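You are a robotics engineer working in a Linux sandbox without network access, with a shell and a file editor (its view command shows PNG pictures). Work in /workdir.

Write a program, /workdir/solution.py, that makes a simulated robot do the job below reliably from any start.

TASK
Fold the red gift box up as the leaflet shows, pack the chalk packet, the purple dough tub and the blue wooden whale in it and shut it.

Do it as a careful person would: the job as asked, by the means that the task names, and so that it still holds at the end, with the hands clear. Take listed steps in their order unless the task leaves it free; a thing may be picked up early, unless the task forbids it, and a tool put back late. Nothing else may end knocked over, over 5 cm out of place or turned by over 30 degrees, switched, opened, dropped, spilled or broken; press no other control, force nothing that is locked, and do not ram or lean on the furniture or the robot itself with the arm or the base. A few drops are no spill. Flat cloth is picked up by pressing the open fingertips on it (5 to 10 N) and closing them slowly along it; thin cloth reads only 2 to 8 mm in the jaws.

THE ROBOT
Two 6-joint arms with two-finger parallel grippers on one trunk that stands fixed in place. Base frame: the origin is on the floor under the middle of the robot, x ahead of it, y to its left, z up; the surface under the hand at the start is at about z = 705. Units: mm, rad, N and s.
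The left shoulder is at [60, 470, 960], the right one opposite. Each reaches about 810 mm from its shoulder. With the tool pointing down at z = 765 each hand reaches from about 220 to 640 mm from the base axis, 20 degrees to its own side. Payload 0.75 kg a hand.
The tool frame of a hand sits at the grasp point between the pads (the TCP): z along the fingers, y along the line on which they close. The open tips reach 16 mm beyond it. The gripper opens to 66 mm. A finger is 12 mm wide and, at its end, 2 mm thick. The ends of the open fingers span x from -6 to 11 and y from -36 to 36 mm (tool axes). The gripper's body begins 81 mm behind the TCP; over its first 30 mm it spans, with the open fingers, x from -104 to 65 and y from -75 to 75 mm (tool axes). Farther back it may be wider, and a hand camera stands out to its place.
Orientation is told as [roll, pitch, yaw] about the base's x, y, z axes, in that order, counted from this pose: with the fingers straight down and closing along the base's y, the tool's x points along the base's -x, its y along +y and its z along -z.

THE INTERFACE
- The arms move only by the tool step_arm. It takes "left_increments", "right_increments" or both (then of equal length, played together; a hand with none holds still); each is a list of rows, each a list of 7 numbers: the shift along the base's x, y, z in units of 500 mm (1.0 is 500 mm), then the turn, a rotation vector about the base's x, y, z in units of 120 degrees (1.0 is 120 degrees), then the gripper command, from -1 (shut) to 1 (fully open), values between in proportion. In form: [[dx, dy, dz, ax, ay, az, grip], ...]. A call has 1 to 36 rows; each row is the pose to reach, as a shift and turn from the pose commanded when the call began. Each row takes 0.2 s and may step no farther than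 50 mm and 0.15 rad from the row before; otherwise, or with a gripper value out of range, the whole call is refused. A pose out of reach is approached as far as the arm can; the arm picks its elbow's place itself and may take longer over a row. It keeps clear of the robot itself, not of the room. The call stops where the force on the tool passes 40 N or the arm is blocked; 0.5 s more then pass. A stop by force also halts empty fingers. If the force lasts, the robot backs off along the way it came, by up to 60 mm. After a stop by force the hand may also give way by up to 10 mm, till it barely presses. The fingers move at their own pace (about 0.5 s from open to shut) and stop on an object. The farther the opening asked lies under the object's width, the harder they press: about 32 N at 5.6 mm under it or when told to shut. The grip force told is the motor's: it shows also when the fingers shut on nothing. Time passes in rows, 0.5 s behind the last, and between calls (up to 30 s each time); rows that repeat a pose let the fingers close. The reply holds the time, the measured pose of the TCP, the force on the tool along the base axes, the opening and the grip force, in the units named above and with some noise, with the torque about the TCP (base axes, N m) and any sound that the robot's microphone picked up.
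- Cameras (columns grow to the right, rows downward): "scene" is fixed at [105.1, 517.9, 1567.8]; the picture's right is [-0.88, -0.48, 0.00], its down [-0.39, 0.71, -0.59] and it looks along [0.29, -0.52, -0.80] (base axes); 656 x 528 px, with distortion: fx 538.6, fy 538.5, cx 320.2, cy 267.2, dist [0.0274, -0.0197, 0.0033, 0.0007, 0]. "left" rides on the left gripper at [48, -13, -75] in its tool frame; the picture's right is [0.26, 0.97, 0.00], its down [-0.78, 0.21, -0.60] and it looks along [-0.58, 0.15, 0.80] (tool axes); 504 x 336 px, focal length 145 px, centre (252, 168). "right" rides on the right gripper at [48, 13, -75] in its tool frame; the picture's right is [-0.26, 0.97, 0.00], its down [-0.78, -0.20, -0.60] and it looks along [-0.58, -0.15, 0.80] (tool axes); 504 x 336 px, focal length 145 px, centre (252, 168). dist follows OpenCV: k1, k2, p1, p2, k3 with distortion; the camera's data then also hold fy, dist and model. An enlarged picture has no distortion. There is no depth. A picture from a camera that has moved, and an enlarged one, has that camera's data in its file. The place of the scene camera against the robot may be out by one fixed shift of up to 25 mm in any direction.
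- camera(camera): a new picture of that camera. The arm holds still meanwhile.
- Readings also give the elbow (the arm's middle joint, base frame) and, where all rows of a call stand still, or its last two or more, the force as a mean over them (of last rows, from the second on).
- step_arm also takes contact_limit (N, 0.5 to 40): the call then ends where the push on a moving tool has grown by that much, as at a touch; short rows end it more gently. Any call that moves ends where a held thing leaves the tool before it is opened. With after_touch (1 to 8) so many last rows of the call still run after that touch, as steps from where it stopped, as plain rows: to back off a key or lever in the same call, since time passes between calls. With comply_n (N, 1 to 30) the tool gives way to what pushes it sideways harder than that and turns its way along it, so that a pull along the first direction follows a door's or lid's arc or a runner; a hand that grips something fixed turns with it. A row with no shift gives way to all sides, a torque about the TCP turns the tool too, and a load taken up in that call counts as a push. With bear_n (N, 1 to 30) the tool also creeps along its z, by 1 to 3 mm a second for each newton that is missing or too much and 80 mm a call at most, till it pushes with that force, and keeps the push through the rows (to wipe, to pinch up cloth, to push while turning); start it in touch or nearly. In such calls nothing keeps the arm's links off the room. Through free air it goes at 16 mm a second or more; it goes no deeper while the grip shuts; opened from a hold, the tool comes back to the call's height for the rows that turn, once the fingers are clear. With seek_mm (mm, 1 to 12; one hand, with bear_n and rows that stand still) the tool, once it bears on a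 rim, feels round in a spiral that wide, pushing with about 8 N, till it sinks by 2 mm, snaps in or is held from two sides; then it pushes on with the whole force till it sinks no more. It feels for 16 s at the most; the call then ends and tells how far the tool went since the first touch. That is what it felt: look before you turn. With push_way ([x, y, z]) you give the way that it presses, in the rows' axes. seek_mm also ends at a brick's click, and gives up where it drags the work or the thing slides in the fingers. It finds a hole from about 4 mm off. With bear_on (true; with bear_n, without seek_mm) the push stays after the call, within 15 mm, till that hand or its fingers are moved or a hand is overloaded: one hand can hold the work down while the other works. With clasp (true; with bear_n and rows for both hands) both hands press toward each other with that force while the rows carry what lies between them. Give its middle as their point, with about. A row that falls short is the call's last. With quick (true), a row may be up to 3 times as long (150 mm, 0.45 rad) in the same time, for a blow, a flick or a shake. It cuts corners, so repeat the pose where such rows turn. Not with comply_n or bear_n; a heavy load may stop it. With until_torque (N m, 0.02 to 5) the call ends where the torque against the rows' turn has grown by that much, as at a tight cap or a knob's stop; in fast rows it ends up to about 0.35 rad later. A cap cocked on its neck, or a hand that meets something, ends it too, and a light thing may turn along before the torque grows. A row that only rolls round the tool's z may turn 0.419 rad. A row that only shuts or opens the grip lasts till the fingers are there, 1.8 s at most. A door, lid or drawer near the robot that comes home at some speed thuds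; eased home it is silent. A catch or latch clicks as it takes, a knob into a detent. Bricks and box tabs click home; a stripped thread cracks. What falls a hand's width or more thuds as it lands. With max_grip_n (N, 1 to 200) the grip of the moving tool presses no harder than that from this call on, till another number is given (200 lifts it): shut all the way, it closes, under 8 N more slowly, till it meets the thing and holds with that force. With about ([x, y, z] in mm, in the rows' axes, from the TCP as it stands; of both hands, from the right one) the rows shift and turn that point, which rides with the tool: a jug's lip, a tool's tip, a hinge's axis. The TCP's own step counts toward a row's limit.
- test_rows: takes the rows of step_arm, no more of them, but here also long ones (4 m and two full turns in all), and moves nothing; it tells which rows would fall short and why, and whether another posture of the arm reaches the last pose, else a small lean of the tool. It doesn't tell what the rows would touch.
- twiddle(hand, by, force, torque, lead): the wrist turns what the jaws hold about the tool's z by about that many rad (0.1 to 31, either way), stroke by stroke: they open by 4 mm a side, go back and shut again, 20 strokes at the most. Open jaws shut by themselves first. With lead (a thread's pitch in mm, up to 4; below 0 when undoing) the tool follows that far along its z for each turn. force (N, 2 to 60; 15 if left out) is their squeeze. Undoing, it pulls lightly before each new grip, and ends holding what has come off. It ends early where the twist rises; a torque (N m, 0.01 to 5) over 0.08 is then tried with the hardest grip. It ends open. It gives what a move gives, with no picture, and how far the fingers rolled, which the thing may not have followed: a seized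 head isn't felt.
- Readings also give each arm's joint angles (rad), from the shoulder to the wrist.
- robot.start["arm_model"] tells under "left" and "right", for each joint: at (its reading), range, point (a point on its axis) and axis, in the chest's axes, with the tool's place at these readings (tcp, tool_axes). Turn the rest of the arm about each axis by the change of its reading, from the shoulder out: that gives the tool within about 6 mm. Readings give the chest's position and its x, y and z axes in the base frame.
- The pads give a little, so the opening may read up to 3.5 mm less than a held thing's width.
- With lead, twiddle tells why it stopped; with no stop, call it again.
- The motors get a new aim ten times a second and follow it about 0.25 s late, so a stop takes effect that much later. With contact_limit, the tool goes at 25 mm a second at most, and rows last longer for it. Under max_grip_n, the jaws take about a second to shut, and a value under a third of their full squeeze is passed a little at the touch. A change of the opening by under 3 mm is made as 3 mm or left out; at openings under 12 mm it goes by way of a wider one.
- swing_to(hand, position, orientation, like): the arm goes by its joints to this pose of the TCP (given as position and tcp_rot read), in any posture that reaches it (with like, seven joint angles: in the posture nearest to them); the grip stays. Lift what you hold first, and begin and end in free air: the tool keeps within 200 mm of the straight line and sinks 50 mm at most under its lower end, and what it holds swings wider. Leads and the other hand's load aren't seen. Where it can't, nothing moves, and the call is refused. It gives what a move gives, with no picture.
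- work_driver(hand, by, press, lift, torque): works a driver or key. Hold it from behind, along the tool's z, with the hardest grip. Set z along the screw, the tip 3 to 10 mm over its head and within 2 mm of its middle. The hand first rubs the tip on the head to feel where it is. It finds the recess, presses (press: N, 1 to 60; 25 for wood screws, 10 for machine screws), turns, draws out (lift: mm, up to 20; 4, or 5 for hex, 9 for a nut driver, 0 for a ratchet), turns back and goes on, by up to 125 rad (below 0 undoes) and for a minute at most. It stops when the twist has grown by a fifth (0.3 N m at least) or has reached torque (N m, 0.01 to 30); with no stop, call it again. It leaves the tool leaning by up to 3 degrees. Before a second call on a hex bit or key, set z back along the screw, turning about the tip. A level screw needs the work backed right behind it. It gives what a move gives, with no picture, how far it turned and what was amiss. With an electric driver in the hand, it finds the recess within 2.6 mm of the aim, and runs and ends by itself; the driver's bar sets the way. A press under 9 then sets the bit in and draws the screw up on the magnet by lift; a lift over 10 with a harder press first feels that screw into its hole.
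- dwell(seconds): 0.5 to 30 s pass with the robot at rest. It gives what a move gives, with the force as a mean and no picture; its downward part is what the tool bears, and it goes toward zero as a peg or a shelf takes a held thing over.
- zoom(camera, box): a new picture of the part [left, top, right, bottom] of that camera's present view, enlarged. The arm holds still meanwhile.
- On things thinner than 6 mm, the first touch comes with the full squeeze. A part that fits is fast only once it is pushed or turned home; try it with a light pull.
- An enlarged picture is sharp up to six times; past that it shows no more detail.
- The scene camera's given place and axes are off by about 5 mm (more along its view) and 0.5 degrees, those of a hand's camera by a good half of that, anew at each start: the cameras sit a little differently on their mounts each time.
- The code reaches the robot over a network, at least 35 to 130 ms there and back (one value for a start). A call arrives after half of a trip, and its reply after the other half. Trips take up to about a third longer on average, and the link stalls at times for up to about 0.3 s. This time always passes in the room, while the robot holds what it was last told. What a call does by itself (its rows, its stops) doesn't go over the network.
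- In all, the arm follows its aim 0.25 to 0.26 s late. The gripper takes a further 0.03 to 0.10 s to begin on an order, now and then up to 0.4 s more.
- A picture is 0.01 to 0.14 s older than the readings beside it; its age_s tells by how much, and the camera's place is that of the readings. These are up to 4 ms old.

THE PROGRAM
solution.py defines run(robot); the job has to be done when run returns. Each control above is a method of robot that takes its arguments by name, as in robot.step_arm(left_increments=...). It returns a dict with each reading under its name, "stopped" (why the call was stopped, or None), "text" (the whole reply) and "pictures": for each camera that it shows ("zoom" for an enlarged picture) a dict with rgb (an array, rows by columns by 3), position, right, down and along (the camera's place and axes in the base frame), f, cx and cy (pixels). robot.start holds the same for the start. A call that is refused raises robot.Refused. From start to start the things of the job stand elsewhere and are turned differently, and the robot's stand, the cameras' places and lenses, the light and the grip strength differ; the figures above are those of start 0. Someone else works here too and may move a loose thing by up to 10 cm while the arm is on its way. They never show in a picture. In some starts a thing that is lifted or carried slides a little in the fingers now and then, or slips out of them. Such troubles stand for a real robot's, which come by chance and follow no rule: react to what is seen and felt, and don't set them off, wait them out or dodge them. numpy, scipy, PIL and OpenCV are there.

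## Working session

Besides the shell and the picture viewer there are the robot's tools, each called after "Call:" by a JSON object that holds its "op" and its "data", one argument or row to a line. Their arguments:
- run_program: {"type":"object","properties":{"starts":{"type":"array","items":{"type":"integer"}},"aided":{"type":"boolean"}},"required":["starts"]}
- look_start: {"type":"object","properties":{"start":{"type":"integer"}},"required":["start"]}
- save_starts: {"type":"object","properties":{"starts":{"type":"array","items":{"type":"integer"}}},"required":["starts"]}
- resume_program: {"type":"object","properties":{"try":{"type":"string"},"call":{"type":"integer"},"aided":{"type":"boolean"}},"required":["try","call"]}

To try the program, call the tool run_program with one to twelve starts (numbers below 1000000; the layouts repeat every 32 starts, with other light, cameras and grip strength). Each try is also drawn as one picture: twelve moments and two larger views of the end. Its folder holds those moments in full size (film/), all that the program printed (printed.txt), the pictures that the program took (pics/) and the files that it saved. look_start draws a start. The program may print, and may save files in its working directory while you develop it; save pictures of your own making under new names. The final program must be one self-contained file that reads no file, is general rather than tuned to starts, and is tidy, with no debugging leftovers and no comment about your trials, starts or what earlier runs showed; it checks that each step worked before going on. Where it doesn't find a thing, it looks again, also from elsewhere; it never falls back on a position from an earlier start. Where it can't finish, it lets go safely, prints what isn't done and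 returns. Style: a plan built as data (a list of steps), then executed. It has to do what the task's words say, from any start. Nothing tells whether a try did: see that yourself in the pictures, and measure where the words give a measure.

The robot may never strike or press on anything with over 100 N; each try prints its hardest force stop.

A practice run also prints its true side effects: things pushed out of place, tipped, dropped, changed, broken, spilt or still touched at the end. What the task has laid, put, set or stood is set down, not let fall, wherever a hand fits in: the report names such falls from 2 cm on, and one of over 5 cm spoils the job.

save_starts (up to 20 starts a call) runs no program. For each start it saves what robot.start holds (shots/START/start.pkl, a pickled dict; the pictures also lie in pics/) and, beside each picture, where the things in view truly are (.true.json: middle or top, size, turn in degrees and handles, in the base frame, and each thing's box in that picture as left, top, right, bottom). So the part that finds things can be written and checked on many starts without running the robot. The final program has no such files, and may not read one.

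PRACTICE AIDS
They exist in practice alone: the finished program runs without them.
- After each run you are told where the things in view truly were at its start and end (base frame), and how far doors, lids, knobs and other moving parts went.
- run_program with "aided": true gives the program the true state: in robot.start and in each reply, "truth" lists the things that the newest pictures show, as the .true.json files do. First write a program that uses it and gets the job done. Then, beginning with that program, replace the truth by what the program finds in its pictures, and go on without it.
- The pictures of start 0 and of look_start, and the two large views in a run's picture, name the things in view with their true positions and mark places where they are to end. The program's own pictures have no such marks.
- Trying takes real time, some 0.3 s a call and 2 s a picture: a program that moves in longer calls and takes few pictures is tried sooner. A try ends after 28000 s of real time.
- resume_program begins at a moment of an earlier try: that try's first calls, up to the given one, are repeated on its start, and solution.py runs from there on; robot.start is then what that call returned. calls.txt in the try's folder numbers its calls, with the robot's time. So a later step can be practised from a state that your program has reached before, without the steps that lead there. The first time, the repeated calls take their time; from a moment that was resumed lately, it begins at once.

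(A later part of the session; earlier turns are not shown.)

```bash
cd /workdir && wc -l src/*.py dev.py && cat src/a_base.py src/b_arm.py
```

```text
  106 src/a_base.py
  296 src/b_arm.py
  127 src/c_box.py
  223 src/d_see.py
   91 src/e_room.py
   79 src/f_fold.py
   61 src/g_eyes.py
  111 src/h_place.py
  285 src/i_skills.py
  232 src/l_job.py
   18 src/m_plan.py
   90 dev.py
 1719 total
import math
import re
from itertools import takewhile

import numpy as np
import cv2
from scipy.ndimage import binary_opening, distance_transform_edt, grey_erosion, map_coordinates, maximum_filter1d
from scipy.optimize import least_squares
from scipy.spatial.transform import Rotation

X, Y, Z = np.eye(3)
DOWN = np.diag([-1.0, 1.0, -1.0])   # tool axes with the fingers straight down
TIP = 16.0                          # fingertips beyond the TCP
OPEN = 66.0                         # widest jaw
TABLE = 705.0                       # height of the table top


class Failed(Exception):
    """A step could not be done."""


# ---------------------------------------------------------------- geometry

def unit(v):
    v = np.asarray(v, float)
    return v / np.linalg.norm(v)


def rot(axis, angle):
    x, y, z = axis
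    k = np.array([[0, -z, y], [z, 0, -x], [-y, x, 0]])
    return np.eye(3) + math.sin(angle) * k + (1 - math.cos(angle)) * k @ k


def turn(axis, degrees):
    return rot(axis, math.radians(degrees))


def exp_rot(v):
    angle = np.linalg.norm(v)
    return np.eye(3) if angle < 1e-12 else rot(np.asarray(v) / angle, angle)


def log_rot(r):
    return Rotation.from_matrix(r).as_rotvec()


def sind(a):
    return np.sin(np.radians(a))


def cosd(a):
    return np.cos(np.radians(a))


def heading(v):
    return math.degrees(math.atan2(v[1], v[0]))


def toward(degrees):
    return np.array([cosd(degrees), sind(degrees), 0.0])


def wrap(degrees):
    return (degrees + 180) % 360 - 180


def tool(yaw, lean_to=0.0, lean=0.0):
    """Tool axes: turned by yaw, with the wrist leaning toward the heading lean_to."""
    return turn((-sind(lean_to), cosd(lean_to), 0), lean) @ turn(Z, yaw) @ DOWN


def leaned(pose, pivot, change):
    """The pose turned about a point."""
    return (pivot + change @ (pose[0] - pivot), change @ pose[1], *pose[2:])


def shifted(pose, by):
    return (pose[0] + by, *pose[1:])


def raised(pose, by):
    return shifted(pose, by * Z)


def jaws(pose, gap):
    return (*pose[:2], gap)


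def fingertips(pose):
    return pose[0] + TIP * pose[1][:, 2]


def project(cam, points):
    d = np.asarray(points, float) - cam['position']
    depth = np.maximum(d @ cam['along'], 1.0)
    x, y = d @ cam['right'] / depth, d @ cam['down'] / depth
    if 'dist' in cam:
        k1, k2, p1, p2, k3 = cam['dist']
        r2 = np.minimum(x * x + y * y, 2)
        g = 1 + k1 * r2 + k2 * r2 ** 2 + k3 * r2 ** 3
        x, y = (x * g + 2 * p1 * x * y + p2 * (r2 + 2 * x * x),
                y * g + p1 * (r2 + 2 * y * y) + 2 * p2 * x * y)
    return np.stack([cam['cx'] + cam['f'] * x, cam['cy'] + cam.get('fy', cam['f']) * y], -1)


# ---------------------------------------------------------------- the arms

class Arm:
    """Kinematics and friction of one arm. Its angles are: swivel, shoulder, elbow, roll, pitch, roll."""

    # Lag of each joint behind its aim (rad): constant, per load, per side, per side and load.
    FRICTION = np.array([[0, 0, 4, 0], [0, 0, 8, 5], [0, 0, 6, 5], [0, 0, 3, 0], [0, 0, 4, 0], [0, 0, 5, 0]]) / 1000
    FRICTION_SPREAD = np.array([2, 12, 3, 4]) / 1000
    STIFFNESS = np.array([350, 350, 400, 140, 140, 100])     # N m per rad

    def __init__(self, start, name):
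        model = start['arm_model'][name]
        shoulder, elbow, wrist = (np.array(model['point'][j]) for j in (1, 3, 5))
        self.shoulder = shoulder + np.round(start['chest position'], -1)
        self.upper, self.fore = np.linalg.norm(elbow - shoulder), np.linalg.norm(wrist - elbow)
        self.hand = np.linalg.norm(model['tcp'] - wrist)
        self.crank = model['at'][3] - math.acos(unit(elbow - shoulder) @ unit(wrist - elbow))
        self.sense = np.sign(model['axis'][0][2])
        self.limits = np.delete(model['range'], 2, 0) + np.array([0, 1, -1, 0, 0, 0])[:, None] * self.crank
        self.offsets = np.zeros(6)      # true joint angles less the read ones
        self.mount = np.zeros(6)        # shift and turn of the hand camera on its mount
        self.side = np.zeros(6)         # the way each joint last slid, -1 to 1
        self.friction = self.FRICTION.copy()
        self.lags = []

    def chain(self, q):
        """TCP, tool axes, and a point and the axis of every joint."""
        r, p, points, axes = np.eye(3), self.shoulder, [], []
        for axis, angle, length in zip((Z, Y, Y, Z, Y, Z), q, (0, self.upper, self.fore, 0, self.hand, 0)):
            points.append(p)
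            axes.append(r @ axis)
            r = r @ rot(axis, angle)
            p = p + length * r[:, 2]
        return p, r, np.array(points), np.array(axes)

    def forward(self, q):
        return self.chain(q)[:2]

    def inverse(self, p, r, near=None):
        d = p - self.hand * r[:, 2] - self.shoulder
        bend = math.acos(np.clip((d @ d - self.upper ** 2 - self.fore ** 2) / (2 * self.upper * self.fore), -1, 1))
        tilt = math.atan2(math.hypot(d[0], d[1]), d[2]) - math.atan2(self.fore * math.sin(bend),
                                                                     self.upper + self.fore * math.cos(bend))
        swivel = math.atan2(d[1], d[0])
        m = (rot(Z, swivel) @ rot(Y, tilt + bend)).T @ r
        q = np.array([swivel, tilt, bend, math.atan2(m[1, 2], m[0, 2]), math.acos(np.clip(m[2, 2], -1, 1)),
                      math.atan2(m[2, 1], -m[2, 0])])
        if near is not None:
            q += 2 * np.pi * np.round((near - q) / (2 * np.pi))
        return q

    def margins(self, p, r):
        """How far (rad) paths, which run along the last axis, keep from the joint limits and from singular postures."""
        d = p - self.hand * r[..., 2] - self.shoulder
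        out = np.hypot(d[..., 0], d[..., 1])
        stretch = (np.sum(d * d, -1) - self.upper ** 2 - self.fore ** 2) / (2 * self.upper * self.fore)
        bend = np.arccos(np.clip(stretch, -1, 1))
        tilt = np.arctan2(out, d[..., 2]) - np.arctan2(self.fore * np.sin(bend), self.upper + self.fore * np.cos(bend))
        swivel = np.arctan2(d[..., 1], d[..., 0])
        angles = np.stack([swivel, tilt + bend], -1)
        m = Rotation.from_euler('ZY', angles.reshape(-1, 2)).inv().as_matrix().reshape(r.shape) @ r
        q = np.stack([swivel, tilt, bend, np.unwrap(np.arctan2(m[..., 1, 2], m[..., 0, 2])),
                      np.arccos(np.clip(m[..., 2, 2], -1, 1)), np.unwrap(np.arctan2(m[..., 2, 1], -m[..., 2, 0]))], -1)
        q -= self.offsets
        return np.min([(q - self.limits[:, 0]).min(-1), (self.limits[:, 1] - q).min(-1), 2 * (q[..., 4] - 0.1),
                       q[..., 2] - 0.2 - np.maximum(stretch - 1, 0), (out - 130) / 300], 0).min(-1)

    def margin(self, poses):
        return float(self.margins(np.array([pose[0] for pose in poses]), np.array([pose[1] for pose in poses])))

    def pulled_in(self, pose):
        """The pose, moved level toward the shoulder if the arm would have to stretch for it."""
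        d = pose[0] - self.hand * pose[1][:, 2] - self.shoulder
        excess = math.hypot(d[0], d[1]) - math.sqrt(max(0, (self.upper + self.fore - 12) ** 2 - d[2] ** 2))
        return shifted(pose, -max(0, excess) * toward(heading(d)))

    def robot_angles(self, q):
        s = self.sense
        return [float(v) for v in (s * q[0], q[1] - self.crank, 0, q[2] + self.crank, s * q[3], q[4], s * q[5])]

    def friction_terms(self, q, side):
        p, r, points, axes = self.chain(q)
        masses = [((points[1] + points[2]) / 2, 1), ((points[2] + points[4]) / 2, 3),
                  (p - 120 * r[:, 2] - 10 * r[:, 0], 5)]
        load = 0.0012 * sum(np.sum(axes * np.cross(c - points, -Z), 1) * (np.arange(6) <= last) for c, last in masses)
        return np.stack([np.ones(6), load, side, side * np.abs(load)], 1)

    def lag(self, q, side):
        return np.sum(self.friction_terms(q, side) * self.friction, 1)

    def give(self, q, force):
        """How far the joints give when the fingertips exert this force."""
        p, r, points, axes = self.chain(q)
        return np.cross(axes, p + TIP * r[:, 2] - points) @ force / 1000 / self.STIFFNESS

    def learn(self, q, side, lag, slid):
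        """Refit the friction to the lags seen after free moves, the latest counting most."""
        self.lags = self.lags[-59:] + [(self.friction_terms(q, side), lag, slid)]
        terms, lags, used = (np.array(v) for v in zip(*self.lags))
        weights = used * 0.93 ** np.arange(len(lags))[::-1, None] / 0.0015 ** 2
        for j in range(6):
            f, w = terms[:, j], weights[:, j]
            self.friction[j] = self.FRICTION[j] + np.linalg.solve(
                f.T @ (f * w[:, None]) + np.diag(self.FRICTION_SPREAD ** -2),
                f.T @ (w * (lags[:, j] - f @ self.FRICTION[j])))

    def camera(self, picture, offsets=None, mount=None, angles=None):
        """The picture with its camera where it truly was, or where it is at other joint angles."""
        offsets = self.offsets if offsets is None else offsets
        mount = self.mount if mount is None else mount
        p, r = self.forward(picture['angles'])
        true_p, true_r = self.forward((picture['angles'] if angles is None else angles) + offsets)
        m = true_r @ exp_rot(mount[3:]) @ r.T
        return dict(picture, position=true_p + true_r @ (r.T @ (picture['position'] - p) + mount[:3]),
                    **{k: m @ picture[k] for k in ('right', 'down', 'along')})


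class Hand:
    """Moves one hand through poses (TCP, tool axes, jaw gap) given as they truly are."""

    def __init__(self, session, name):
        self.session, self.name = session, name
        self.arm = Arm(session.last, name)
        self.aim = self.read()          # the pose that the robot has been told
        self.exact = False              # whether that is known rather than reckoned
        self.goal = (*self.read(), self.gap)
        self.lens = dict(session.last['pictures'][name], angles=self.angles())

    def reading(self, key):
        return self.session.last[f'{self.name}_{key}']

    @property
    def gap(self):
        return self.reading('finger_gap')

    @property
    def squeeze(self):
        return self.reading('gripper_force')

    def read(self):
        return np.array(self.reading('position')), Rotation.from_euler('xyz', self.reading('tcp_rot')).as_matrix() @ DOWN

    def angles(self):
        near = np.delete(self.reading('joint angles'), 2) * [self.arm.sense, 1, 1, self.arm.sense, 1, self.arm.sense]
        return self.arm.inverse(*self.read(), near)

    def pose(self):
        return self.arm.forward(self.angles() + self.arm.offsets)

    def picture(self, of=None):
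        """A picture from this hand, enlarged round some points if they are given."""
        self.session.call('dwell', seconds=0.5)
        if of is None:
            shot = self.session.call('camera', camera=self.name)['pictures'][self.name]
        else:
            size = np.array(self.lens['rgb'].shape[1::-1])
            pixels = np.clip(project(self.arm.camera(self.lens, angles=self.angles()), of), 0, size)
            half = size * np.clip((np.ptp(pixels, axis=0) / size).max(), 1 / 6, 0.98) / 2
            middle = np.clip((pixels.min(0) + pixels.max(0)) / 2, half, size - half)
            frame = np.r_[middle - half, middle + half].round().astype(int).tolist()
            shot = self.session.call('zoom', camera=self.name, box=frame)['pictures']['zoom']
        return dict(shot, angles=self.angles(), gap=self.gap, red=redness(shot['rgb']))

    def view(self, of=None):
        return self.arm.camera(self.picture(of))

    def swing(self, pose):
        """Go by the joints through free air. This also makes the aim known exactly."""
        q = self.arm.inverse(*pose[:2]) - self.arm.offsets
        before = self.angles()
        self.aim, self.exact = self.arm.forward(q), True
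        self.session.call('swing_to', hand=self.name, position=self.aim[0].tolist(), like=self.arm.robot_angles(q),
                          orientation=Rotation.from_matrix(self.aim[1] @ DOWN).as_euler('xyz').tolist())
        self.arm.side = np.clip(self.arm.side + (self.angles() - before) / 0.001, -1, 1)
        self.goal = (*self.pose(), self.goal[2])

    def path(self, waypoints, step=30.0, swivel=0.09):
        """Poses along straight lines through the waypoints; None keeps that part of the pose."""
        (p, r, g), poses = self.goal, []
        for waypoint in waypoints:
            p2, r2, g2 = (old if new is None else new for old, new in zip((p, r, g), (*waypoint, None, None)))
            v = log_rot(r2 @ r.T)
            n = max(1, math.ceil(np.linalg.norm(p2 - p) / step), math.ceil(np.linalg.norm(v) / swivel))
            poses += [(p + (p2 - p) * t, exp_rot(v * t) @ r, g + (g2 - g) * t) for t in np.arange(1, n + 1) / n]
            p, r, g = np.asarray(p2, float), r2, g2
        return poses

    def rows(self, poses, pushes):
        """For each pose, joint aims that lead it by the joints' lag and give, in steps that the robot takes."""
        arm, rows = self.arm, []
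        q, side, told = self.angles() + arm.offsets, arm.side, arm.inverse(*self.aim, self.angles())
        for index, (pose, push) in enumerate(zip(poses, pushes)):
            new = arm.inverse(*pose[:2], q)
            side = np.clip(side + (new - q) / 0.001, -1, 1)
            aim = new - arm.offsets + arm.lag(new, side) + arm.give(new, -push * Z)
            (p, r), (p2, r2) = arm.forward(told), arm.forward(aim)
            n = math.ceil(max(1, np.linalg.norm(p2 - p) / 45, np.linalg.norm(log_rot(r2 @ r.T)) / 0.135,
                              np.abs(aim - told).max() / 0.2))
            rows += [dict(index=index, goal=pose, angles=told + (aim - told) * k / n, side=side,
                          slid=np.abs(new - q) > 0.004) for k in range(1, n + 1)]
            q, told = new, aim
        return rows

    def increment(self, row):
        (p0, r0), (p, r) = self.aim, self.arm.forward(row['angles'])
        return [*((p - p0) / 500).tolist(), *(log_rot(r @ r0.T) / math.radians(120)).tolist(),
                float(np.clip(2 * row['goal'][2] / OPEN - 1, -1, 1))]

    def arrive(self, row):
        self.aim, self.goal, self.arm.side = self.arm.forward(row['angles']), row['goal'], row['side']

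    def halt(self, before, gap, why):
        """Take note of where a stop has left the hand."""
        self.arm.side = np.clip(self.arm.side + (self.angles() - before) / 0.001, -1, 1)
        self.goal, self.exact = (*self.pose(), gap), False
        self.aim = self.arm.forward(self.angles() + self.arm.lag(self.angles(), self.arm.side) * ('measured one' not in why))

    def play(self, poses, push=0.0, free=False, carrying=False, **options):
        """Run through the poses, pressing down with push (N). Returns why the robot stopped early, or None."""
        pushes = np.broadcast_to(push, len(poses))
        rows = self.rows(poses, pushes)
        while rows:
            increments = list(takewhile(lambda v: np.linalg.norm(v[3:6]) < 1, map(self.increment, rows[:36])))
            last, before = rows[len(increments) - 1], self.angles()
            stopped = self.session.call('step_arm', **{f'{self.name}_increments': increments}, **options)['stopped']
            if stopped:
                at = re.search(r'row (\d+)', stopped)
                last = rows[min(int(at[1]), len(increments)) - 1] if at else last
                self.halt(before, last['goal'][2], stopped)
                if carrying or 'left the tool' not in stopped:
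                    return stopped
                rest = last['index'] + 1        # card that slides out of the jaws is no reason to stop
                return self.play(poses[rest:], pushes[rest:], **options)
            self.arrive(last)
            rows = rows[len(increments):]
            self.exact &= 'bear_n' not in options
            if free and self.exact:
                self.arm.learn(self.angles(), last['side'], last['angles'] - self.angles(), last['slid'])
        return None

    def move(self, *waypoints, step=30.0, swivel=0.09, **options):
        return self.play(self.path(waypoints, step, swivel), **options)

    def fly(self, *waypoints, within=None):
        """Move through free air, easing in; with a tolerance, trim what error is left."""
        poses = [self.goal] + self.path(waypoints)
        (p, r, _), (p2, r2, g) = poses[-2:]
        v = log_rot(r2 @ r.T)
        stopped = self.play(poses[1:-1] + [(p + (p2 - p) * t, exp_rot(v * t) @ r, g) for t in (0.6, 0.85, 1)], free=True)
        for _ in range(2):
            if stopped or within is None or np.linalg.norm(self.pose()[0] - p2) < within:
                break
            self.aim = self.arm.forward(self.angles() + self.arm.lag(self.angles(), self.arm.side))
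            self.exact = False
            stopped = self.play([self.goal] * 2)
        return stopped

    def touch(self, depth, force=5):
        """Sink slowly by up to depth. True if the hand met something."""
        return self.move((self.goal[0] - depth * Z,), step=0.7, contact_limit=force) is not None


def play_together(tracks):
    """Run both hands through their poses, which lie close together, in step. Returns why they stopped early, or None."""
    session = next(iter(tracks)).session
    rows = {hand: hand.rows(poses, np.zeros(len(poses))) for hand, poses in tracks.items()}
    count = max(map(len, rows.values()))
    for first in range(0, count, 36):
        part = {hand: (own + own[-1:] * count)[first:min(count, first + 36)] for hand, own in rows.items()}
        before = {hand: hand.angles() for hand in tracks}
        stopped = session.call('step_arm', **{f'{hand.name}_increments': [hand.increment(row) for row in own]
                                              for hand, own in part.items()})['stopped']
        for hand, own in part.items():
            hand.halt(before[hand], own[-1]['goal'][2], stopped) if stopped else hand.arrive(own[-1])
        if stopped:
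            return stopped
    return None


class Session:
    """The robot with its latest readings."""

    def __init__(self, robot):
        self.robot, self.last, self.clicks = robot, robot.start, 0

    def call(self, name, **arguments):
        try:
            reply = getattr(self.robot, name)(**arguments)
        except self.robot.Refused as why:
            raise Failed(f'the robot refused a move ({why})') from why
        if 'left_position' in reply:
            self.last = reply
        self.clicks += sum(line.count('click') for line in reply['text'].splitlines() if line.startswith('heard'))
        return reply
```

```bash
cd /workdir && cat src/c_box.py src/d_see.py
```

```text
# ---------------------------------------------------------------- the box

CARD = 3.0      # thickness


def box_panels():
    """name: (parent, a point of its crease, direction away from the crease, outline), on the flat blank.

    The origin is the middle of the floor and y points toward the lid."""
    def both(half):
        return half + [(-x, y) for x, y in half[::-1]]

    panels = {
        'floor': (None, (0, 0), (1, 0), both([(91.5, -76.6), (91.5, 76.6)])),
        'front wall': ('floor', (0, -76.6), (0, -1), both([(93.5, -127.7), (93.5, -76.6)])),
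        'wall top': ('front wall', (0, -127.7), (0, -1), both([(89, -134.5), (89, -127.7)])),
        'inner wall': ('wall top', (0, -134.5), (0, -1),
                       both([(33, -185), (35, -188), (65, -188), (67, -185), (86, -185), (89, -134.5)])),
        'back wall': ('floor', (0, 76.6), (0, 1), both([(93.5, 76.6), (93.5, 127.6)])),
        'lid': ('back wall', (0, 127.6), (0, 1), both([(87.2, 127.6), (87.2, 270.7)])),
        'lid flap': ('lid', (0, 270.7), (0, 1), both([(82, 270.7), (70.5, 314)])),
    }
    for side, s in (('right', 1), ('left', -1)):
        def placed(outline, t=1):
            return [(s * x, t * y) for x, y in outline][::s * t]

        panels[f'{side} side'] = ('floor', (91.5 * s, 0), (s, 0),
                                  placed([(91.5, -73.2), (143, -73.2), (143, 73.2), (91.5, 73.2)]))
        for end, t in (('front', -1), ('back', 1)):
            panels[f'{side} {end} ear'] = (f'{side} side', (118 * s, 73.2 * t), (0, t),
                                           placed([(95, 73.2), (141, 73.2), (141, 113.5), (131, 133), (95, 133)], t))
        panels[f'{side} lid wing'] = ('lid', (87.2 * s, 212), (s, 0),
                                      placed([(87.2, 135), (100, 142), (112, 153), (130, 182), (130, 248), (87.2, 264)]))
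    return {name: (parent, np.array([*at, CARD / 2]), np.array([*out, 0.0]), np.array(outline, float))
            for name, (parent, at, out, outline) in panels.items()}


PANELS = box_panels()
HULLS = {name: cv2.convexHull(panel[3].astype('f4'))[:, 0].astype(float) for name, panel in PANELS.items()}


def offspring(name):
    """A panel and all that hang on it."""
    return [name] + [n for child, panel in PANELS.items() if panel[0] == name for n in offspring(child)]


def panel_length(name):
    _, at, out, outline = PANELS[name]
    return np.sort((outline - at[:2]) @ out[:2])[-1 - 4 * (name == 'inner wall')]


class Box:
    """Where the box stands and how far each crease is bent (degrees)."""

    def __init__(self, origin, axes, bends=None):
        self.origin, self.axes = np.array(origin, float), axes
        self.bends = dict.fromkeys(PANELS, 0.0) | (bends or {})

    def frames(self):
        """For each panel, the turn and shift that take it from the flat blank to the room."""
        frames = {None: (self.axes, self.origin)}
        for name, (parent, at, out, _) in PANELS.items():
            r, t = frames[parent]
            bend = turn((out[1], -out[0], 0), self.bends[name])
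            frames[name] = (r @ bend, t + r @ (at - bend @ at))
        return frames

    @property
    def yaw(self):
        return heading(self.axes[:, 0])

    def placed(self, x, y, yaw):
        return Box((x, y, TABLE), turn(Z, yaw), self.bends)

    def bent(self, bends):
        return Box(self.origin, self.axes, self.bends | bends)

    def corners(self, names=PANELS):
        """The corners of each of these panels."""
        frames = self.frames()
        return [np.c_[HULLS[name], np.full(len(HULLS[name]), CARD / 2)] @ frames[name][0].T + frames[name][1]
                for name in names]

    @property
    def top(self):
        return np.vstack(self.corners())[:, 2].max()

    def distance(self, points):
        """How far the points are from the nearest card."""
        nearest = np.inf
        for name, (r, t) in list(self.frames().items())[1:]:
            flat, hull = (points - t) @ r, HULLS[name]
            beside = np.linalg.norm(flat[..., :2] - np.clip(flat[..., :2], hull.min(0), hull.max(0)), axis=-1)
            nearest = np.minimum(nearest, np.hypot(beside, flat[..., 2] - CARD / 2))
        return nearest

    def at(self, x, y, z=0.0):
        return self.origin + self.axes @ (x, y, z)

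    def section(self, name, flip=1, along=0.0):
        """The plane across a crease whose parent panel lies flat."""
        _, at, out, _ = PANELS[name]
        return Section(self.at(*at[:2]) + along * self.axes @ np.cross(Z, out), self.axes @ out, self.axes[:, 2], flip)


class Section:
    """A plane across a crease: e points outward from the crease, h up from the table.

    The jaws close in this plane; roll lifts the outer finger above the inner one."""

    def __init__(self, origin, out, up, flip):
        self.origin, self.out, self.up, self.flip = origin, out, up, flip

    def point(self, e, h):
        return self.origin + e * self.out + h * self.up

    def pose(self, e, h, roll, gap, finger=-1):
        """The pose with the tip of the inner finger (-1), the outer one (1) or their middle (0) at (e, h)."""
        across = self.out * cosd(roll) + self.up * sind(roll)
        z = self.out * sind(roll) - self.up * cosd(roll)
        y = across * self.flip
        return self.point(e, h) - finger * across * gap / 2 - TIP * z, np.stack([np.cross(y, z), y, z], 1), gap

    def local(self, p):
        return np.array([(p - self.origin) @ self.out, (p - self.origin) @ self.up])


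# ---------------------------------------------------------------- seeing the fingers and the box

def profiles(image, centres, normals, reach):
    """The image sampled every quarter pixel along a short line through each centre."""
    steps = np.arange(-reach, reach + 0.01, 0.25)
    q = centres[:, None] + normals[:, None] * steps[:, None] - 0.5
    return steps, map_coordinates(image, [q[..., 1], q[..., 0]], order=1, cval=np.nan)


def step_place(values, first, width):
    """Where, in samples from first, a profile makes its step within the given width."""
    part = np.take_along_axis(values, np.clip(first[:, None] + np.arange(width + 1), 0, values.shape[1] - 1), 1)
    share = (part[:, -1:] - part) / (part[:, -1:] - part[:, :1] + 1e-6)
    return np.clip(share, -0.2, 1.2).sum(1) - 0.5


def image_normals(cam, points, tangents, outward):
    p = project(cam, points)
    t = project(cam, points + tangents) - p
    n = np.c_[t[:, 1], -t[:, 0]] / (np.linalg.norm(t, axis=1)[:, None] + 1e-9)
    return p, n * np.sign(np.sum(n * (project(cam, points + outward) - p), 1))[:, None]


# Outline edges of an open finger (tool axes, y from its pad): from, to, outward, points.
FINGER_EDGES = [((-4.1, 0.7, 8), (-19.9, 4.9, -37), (-1, 0, 0), 14),
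                ((8.7, 3.8, 13), (14.4, 14.9, -14), (0, 1, 0), 14),
                ((0, 0, 15.9), (5, 0, 15.9), (0, 0, 1), 5)]


def find_mount(arm, pictures):
    """How the hand camera sits on its mount, from where it sees its own open fingers in all these pictures."""
    spread = np.r_[2.5, 2.5, 2.5, np.radians([0.25] * 3)]
    grey = np.mean([picture['rgb'].max(2) for picture in pictures], 0) + 10
    tcp, r = arm.forward(pictures[0]['angles'])
    edges = [(np.linspace(a, b, n) + Y * pictures[0]['gap'] / 2, np.tile(unit(np.subtract(b, a)), (n, 1)),
              np.tile(out, (n, 1))) for a, b, out, n in FINGER_EDGES]
    points, tangents, outward = (np.vstack([v * (1, s, 1) for v in part for s in (1, -1)]) @ r.T for part in zip(*edges))
    points, x = points + tcp, np.zeros(6)

    def camera(x):
        return arm.camera(pictures[0], np.zeros(6), x * spread)

    for reach in (12, 8, 6, 4, 3, 3):
        p, n = image_normals(camera(x), points, tangents, outward)
        steps, v = profiles(grey, p, n, reach + 1)
        rise = np.nan_to_num(np.log(v[:, 8:] / v[:, :-8]))
        k = rise.argmax(1)
        found = p + n * np.clip(np.nan_to_num(steps[k] + (step_place(v, k - 3, 14) - 3) / 4), -reach, reach)[:, None]
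        n = n * (rise.max(1) > 0.15)[:, None]
        x = least_squares(lambda x: np.r_[np.sum((project(camera(x), points) - found) * n, 1), 0.4 * x], x,
                          loss='cauchy', f_scale=max(0.4, reach / 6), max_nfev=8).x
    return x * spread


def outline_samples():
    """For each panel: points along its outline, their tangents and outward normals, and whether the card is cut there."""
    samples = {}
    for name, (_, _, _, outline) in PANELS.items():
        rows = []
        for a, b in zip(outline, np.roll(outline, -1, 0)):
            length, t = np.linalg.norm(b - a), unit(b - a)
            if length > 20:
                rows += [[*(a + s * t), 0, *t, 0, t[1], -t[0], 0] for s in np.linspace(3, length - 3, int(length / 4))]
        points, tangents, normals = np.array(rows).reshape(-1, 3, 3).transpose(1, 0, 2)
        creases = [(at, out) for other, (parent, at, out, _) in PANELS.items() if name in (other, parent) and parent]
        cut = np.min([np.abs((points - at) @ out) for at, out in creases], 0) > 1
        samples[name] = points, tangents, normals, cut
    return samples


SAMPLES = outline_samples()


def first_card(frames, eye, points):
    """How far along each ray from the eye the card is first met (1 is at the point), or infinity."""
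    nearest = np.full(len(points), np.inf)
    for name, hull in HULLS.items():
        r, t = frames[name]
        start, ray = (eye - t) @ r, (points - eye) @ r
        far = (CARD / 2 - start[2]) / (ray[:, 2] + 1e-9)
        offset = (start[:2] + far[:, None] * ray[:, :2])[:, None] - hull
        edge = np.roll(hull, -1, 0) - hull
        inside = (edge[:, 0] * offset[..., 1] - edge[:, 1] * offset[..., 0] >= 0).all(1)
        nearest = np.where(inside & (far > 0), np.minimum(nearest, far), nearest)
    return nearest


def visible_edges(box, cam, names=PANELS):
    """Edges of the box that show: its outline against the surroundings, and brown cut edges in front of red card.

    Gives their places, panels, pixels and outward normals there, and which of them are such brown bands."""
    frames, eye, parts = box.frames(), cam['position'], []
    for name in names:
        (flat, tangents, normals, cut), (r, t) = SAMPLES[name], frames[name]
        view = (eye - t) @ r - flat
        facing = np.sum(view * normals, 1) / np.linalg.norm(view, axis=1)
        upper = ((facing > 0) != (view[:, 2] > CARD / 2))[:, None]
        parts.append(((flat + CARD * upper * Z) @ r.T + t, (flat + CARD / 2 * Z) @ r.T + t, tangents @ r.T,
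                      (normals + (2 * upper - 1) * Z) @ r.T, cut & (facing > 0.5), np.full(len(flat), name)))
    points, middles, tangents, outward, band, panel = (np.concatenate(v) for v in zip(*parts))
    aside = np.cross(points - eye, tangents)
    aside *= (np.sign(np.sum(aside * outward, 1)) / (np.linalg.norm(aside, axis=1) + 1e-9))[:, None]
    depth = (points - eye) @ cam['along']
    pixel = aside * (depth / cam['f'])[:, None]
    near, far = (first_card(frames, eye, points + k * pixel) for k in (1, 4))
    band &= np.isfinite(near + far) & (first_card(frames, eye, middles) > 0.985)
    points = np.where(band[:, None], middles, points)
    p, n = image_normals(cam, points, tangents, aside)
    keep = (depth > 25) & (p > 4).all(1) & (p < np.array(cam['rgb'].shape[1::-1]) - 4).all(1)
    keep &= band | np.isinf(near) & np.isinf(far)
    return points[keep], panel[keep], p[keep], n[keep], band[keep]


def redness(rgb):
    r, g, b = (rgb[..., c].astype('f4') for c in range(3))
    return (r - np.maximum(g, b)) / (r + g + 12)


def card_edges(cam, p, n, band, reach):
    """Along each normal, how far off red card gives way to something lighter, or a band crosses it; else nan."""
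    steps, green = profiles(cam['rgb'][..., 1].astype('f4') + 6, p, n, min(40, math.ceil(reach.max())) + 5)
    red = profiles(cam['red'], p, n, steps[-1])[1]
    inner = np.fmax(red[:, :-40], red[:, 12:-28])
    rise = np.log(green[:, 24:-16] / green[:, 16:-24]) * (inner > 0.22) * (red[:, 30:-10] < 0.5 * inner)
    flank = np.fmin(red[:, 5:-35], red[:, 35:-5])
    dip = 2.5 * (flank - (red[:, 16:-24] + red[:, 20:-20] + red[:, 24:-16]) / 3) * (flank > 0.18)
    off = steps[20:-20] / reach[:, None]
    strength = np.nan_to_num(np.where(band[:, None], dip, rise)) * (np.abs(off) <= 1)
    k = (strength * (1 - 0.4 * off ** 2)).argmax(1)
    place = np.where(band, steps[k + 20], steps[k + 14] + step_place(green, k + 14, 12) / 4)
    return np.where(strength[np.arange(len(k)), k] > 0.2, place, np.nan)


def fit_box(box, cam, pose_spread, bend_spread):
    """The box that best matches the picture, given how far its pose (mm, degrees) and bends may be off.

    Also gives the covariance of all these, and the share of the edges that was found."""
    loose, spread = list(bend_spread), np.r_[pose_spread, list(bend_spread.values())]
    x, doubt, share = np.zeros(len(spread)), np.eye(len(spread)), 0.0

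    def state():
        v = x * spread
        return Box(box.origin + v[:3], exp_rot(np.radians(v[3:6])) @ box.axes,
                   box.bends | {name: box.bends[name] + d for name, d in zip(loose, v[6:])})

    for slack in (1, 1, 0.7, 0.5, 0.3, 0.15, 0.08, 0.04, 0.02, 0.02):
        now = state()
        frames, (points, panel, p, n, band) = now.frames(), visible_edges(now, cam)
        if len(p) < 20:
            break
        pull = np.stack([np.sum((project(cam, points + 0.1 * axis) - p) * n, 1) * 10 for axis in (X, Y, Z)], 1)
        columns = [pull, np.radians(np.cross(points - now.origin, pull))]
        for name in loose:
            (r, t), (_, at, out, _) = frames[name], PANELS[name]
            columns.append(np.radians(np.cross(points - r @ at - t, pull) @ r @ np.cross(out, Z))
                           * np.isin(panel, offspring(name)))
        slope = np.column_stack(columns) * spread
        reach = 2 + 2.5 * np.sqrt(np.sum((slope @ doubt) * slope, 1) + slack ** 2 * np.sum(slope ** 2, 1))
        off = card_edges(cam, p, n, band, reach)
        seen, change, share = np.isfinite(off), np.zeros(len(x)), np.mean(np.abs(off) < 1.5)
        slope, off, scale = slope[seen], off[seen], np.clip(reach[seen], 0, 40) / 4 + band[seen] / 2
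        for _ in range(4):
            weight = 0.25 / (scale ** 2 + (off - slope @ change) ** 2)
            doubt = np.linalg.inv(slope.T @ (slope * weight[:, None]) + np.eye(len(x)))
            change = doubt @ (slope.T @ (off * weight) - x)
        x += change
    return state(), doubt * np.outer(spread, spread), share


def scan_bend(box, cam, name, spread):
    """The bend of one crease at which most edges of the card beyond it are found."""
    def support(bend):
        _, _, p, n, band = visible_edges(box.bent({name: bend}), cam, offspring(name))
        off = card_edges(cam, p, n, band, np.full(len(p), 4.0)) if len(p) else np.zeros(0)
        return np.nansum(np.exp(-off ** 2 / 8)) - 0.3 * len(p) - ((bend - box.bends[name]) / spread) ** 2

    return max(np.arange(max(-20, box.bends[name] - 3 * spread), min(135, box.bends[name] + 3 * spread), 3), key=support)


def top_view(cam, image, centre, span, step):
    """The picture laid out on the level of centre, with rows along x and columns along y; 0 where it shows nothing."""
    steps = np.arange(-round(span / step), round(span / step) + 1) * step
    points = centre + steps[:, None, None] * X + steps[None, :, None] * Y
    pixels = np.where(((points - cam['position']) @ cam['along'] > 20)[..., None], project(cam, points) - 0.5, -9)
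    return cv2.remap(image.astype('f4'), pixels.astype('f4'), None, cv2.INTER_LINEAR)


def locate(cam, score, solids, centre, reach, yaws, step, rim=0.0):
    """Where, within reach of centre, a thing made of convex solids covers the most score, with little of it in a rim round it.

    Gives its place, its yaw and the mean score under it."""
    eye, best = cam['position'], (-np.inf,)

    def shadows(yaw):
        points = [solid @ turn(Z, yaw).T + centre for solid in solids]
        return [(eye + (p - eye) * ((eye[2] - centre[2]) / (eye[2] - p[:, 2:])) - centre)[:, 1::-1] / step for p in points]

    outlines = [shadows(yaw) for yaw in yaws]
    half, rim = math.ceil(max(np.abs(np.vstack(o)).max() for o in outlines) + rim / step), round(rim / step)
    shifts = round(reach / step)
    view = top_view(cam, score, centre, (half + shifts) * step, step)
    for yaw, polygons in zip(yaws, outlines):
        mask = np.zeros((2 * half + 1,) * 2, 'u1')
        for polygon in polygons:
            cv2.fillConvexPoly(mask, cv2.convexHull(((polygon + half) * 16).round().astype('i4')), 1, shift=4)
        sums = cv2.matchTemplate(view, mask.astype('f4'), cv2.TM_CCORR)
        if rim:
            ring = cv2.dilate(mask, cv2.getStructuringElement(cv2.MORPH_ELLIPSE, (2 * rim + 1,) * 2)) - mask
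            sums -= cv2.matchTemplate(np.maximum(view, 0), ring.astype('f4'), cv2.TM_CCORR)
        at = np.unravel_index(sums.argmax(), sums.shape)
        best = max(best, (sums[at], at, yaw, sums[at] / mask.sum()))
    return centre + step * np.array([best[1][0] - shifts, best[1][1] - shifts, 0]), *best[2:]


def locate_box(box, cam, reach, yaws):
    """The box moved to where the picture is red, and how much of it is red there. Dark parts of the picture don't count."""
    score = np.where(cam['red'] > 0.2, 1.0, -1.0 * (cam['rgb'].max(2) > 0.3 * np.percentile(cam['rgb'].max(2), 90)))
    solids = [corners - TABLE * Z for corners in box.placed(0, 0, 0).corners()]
    place, yaw, _ = locate(cam, score, solids, box.origin, reach, yaws, 4)
    place, yaw, cover = locate(cam, score, solids, place, 20, yaw + np.arange(-4, 5), 2)
    return box.placed(*place[:2], yaw), cover
```

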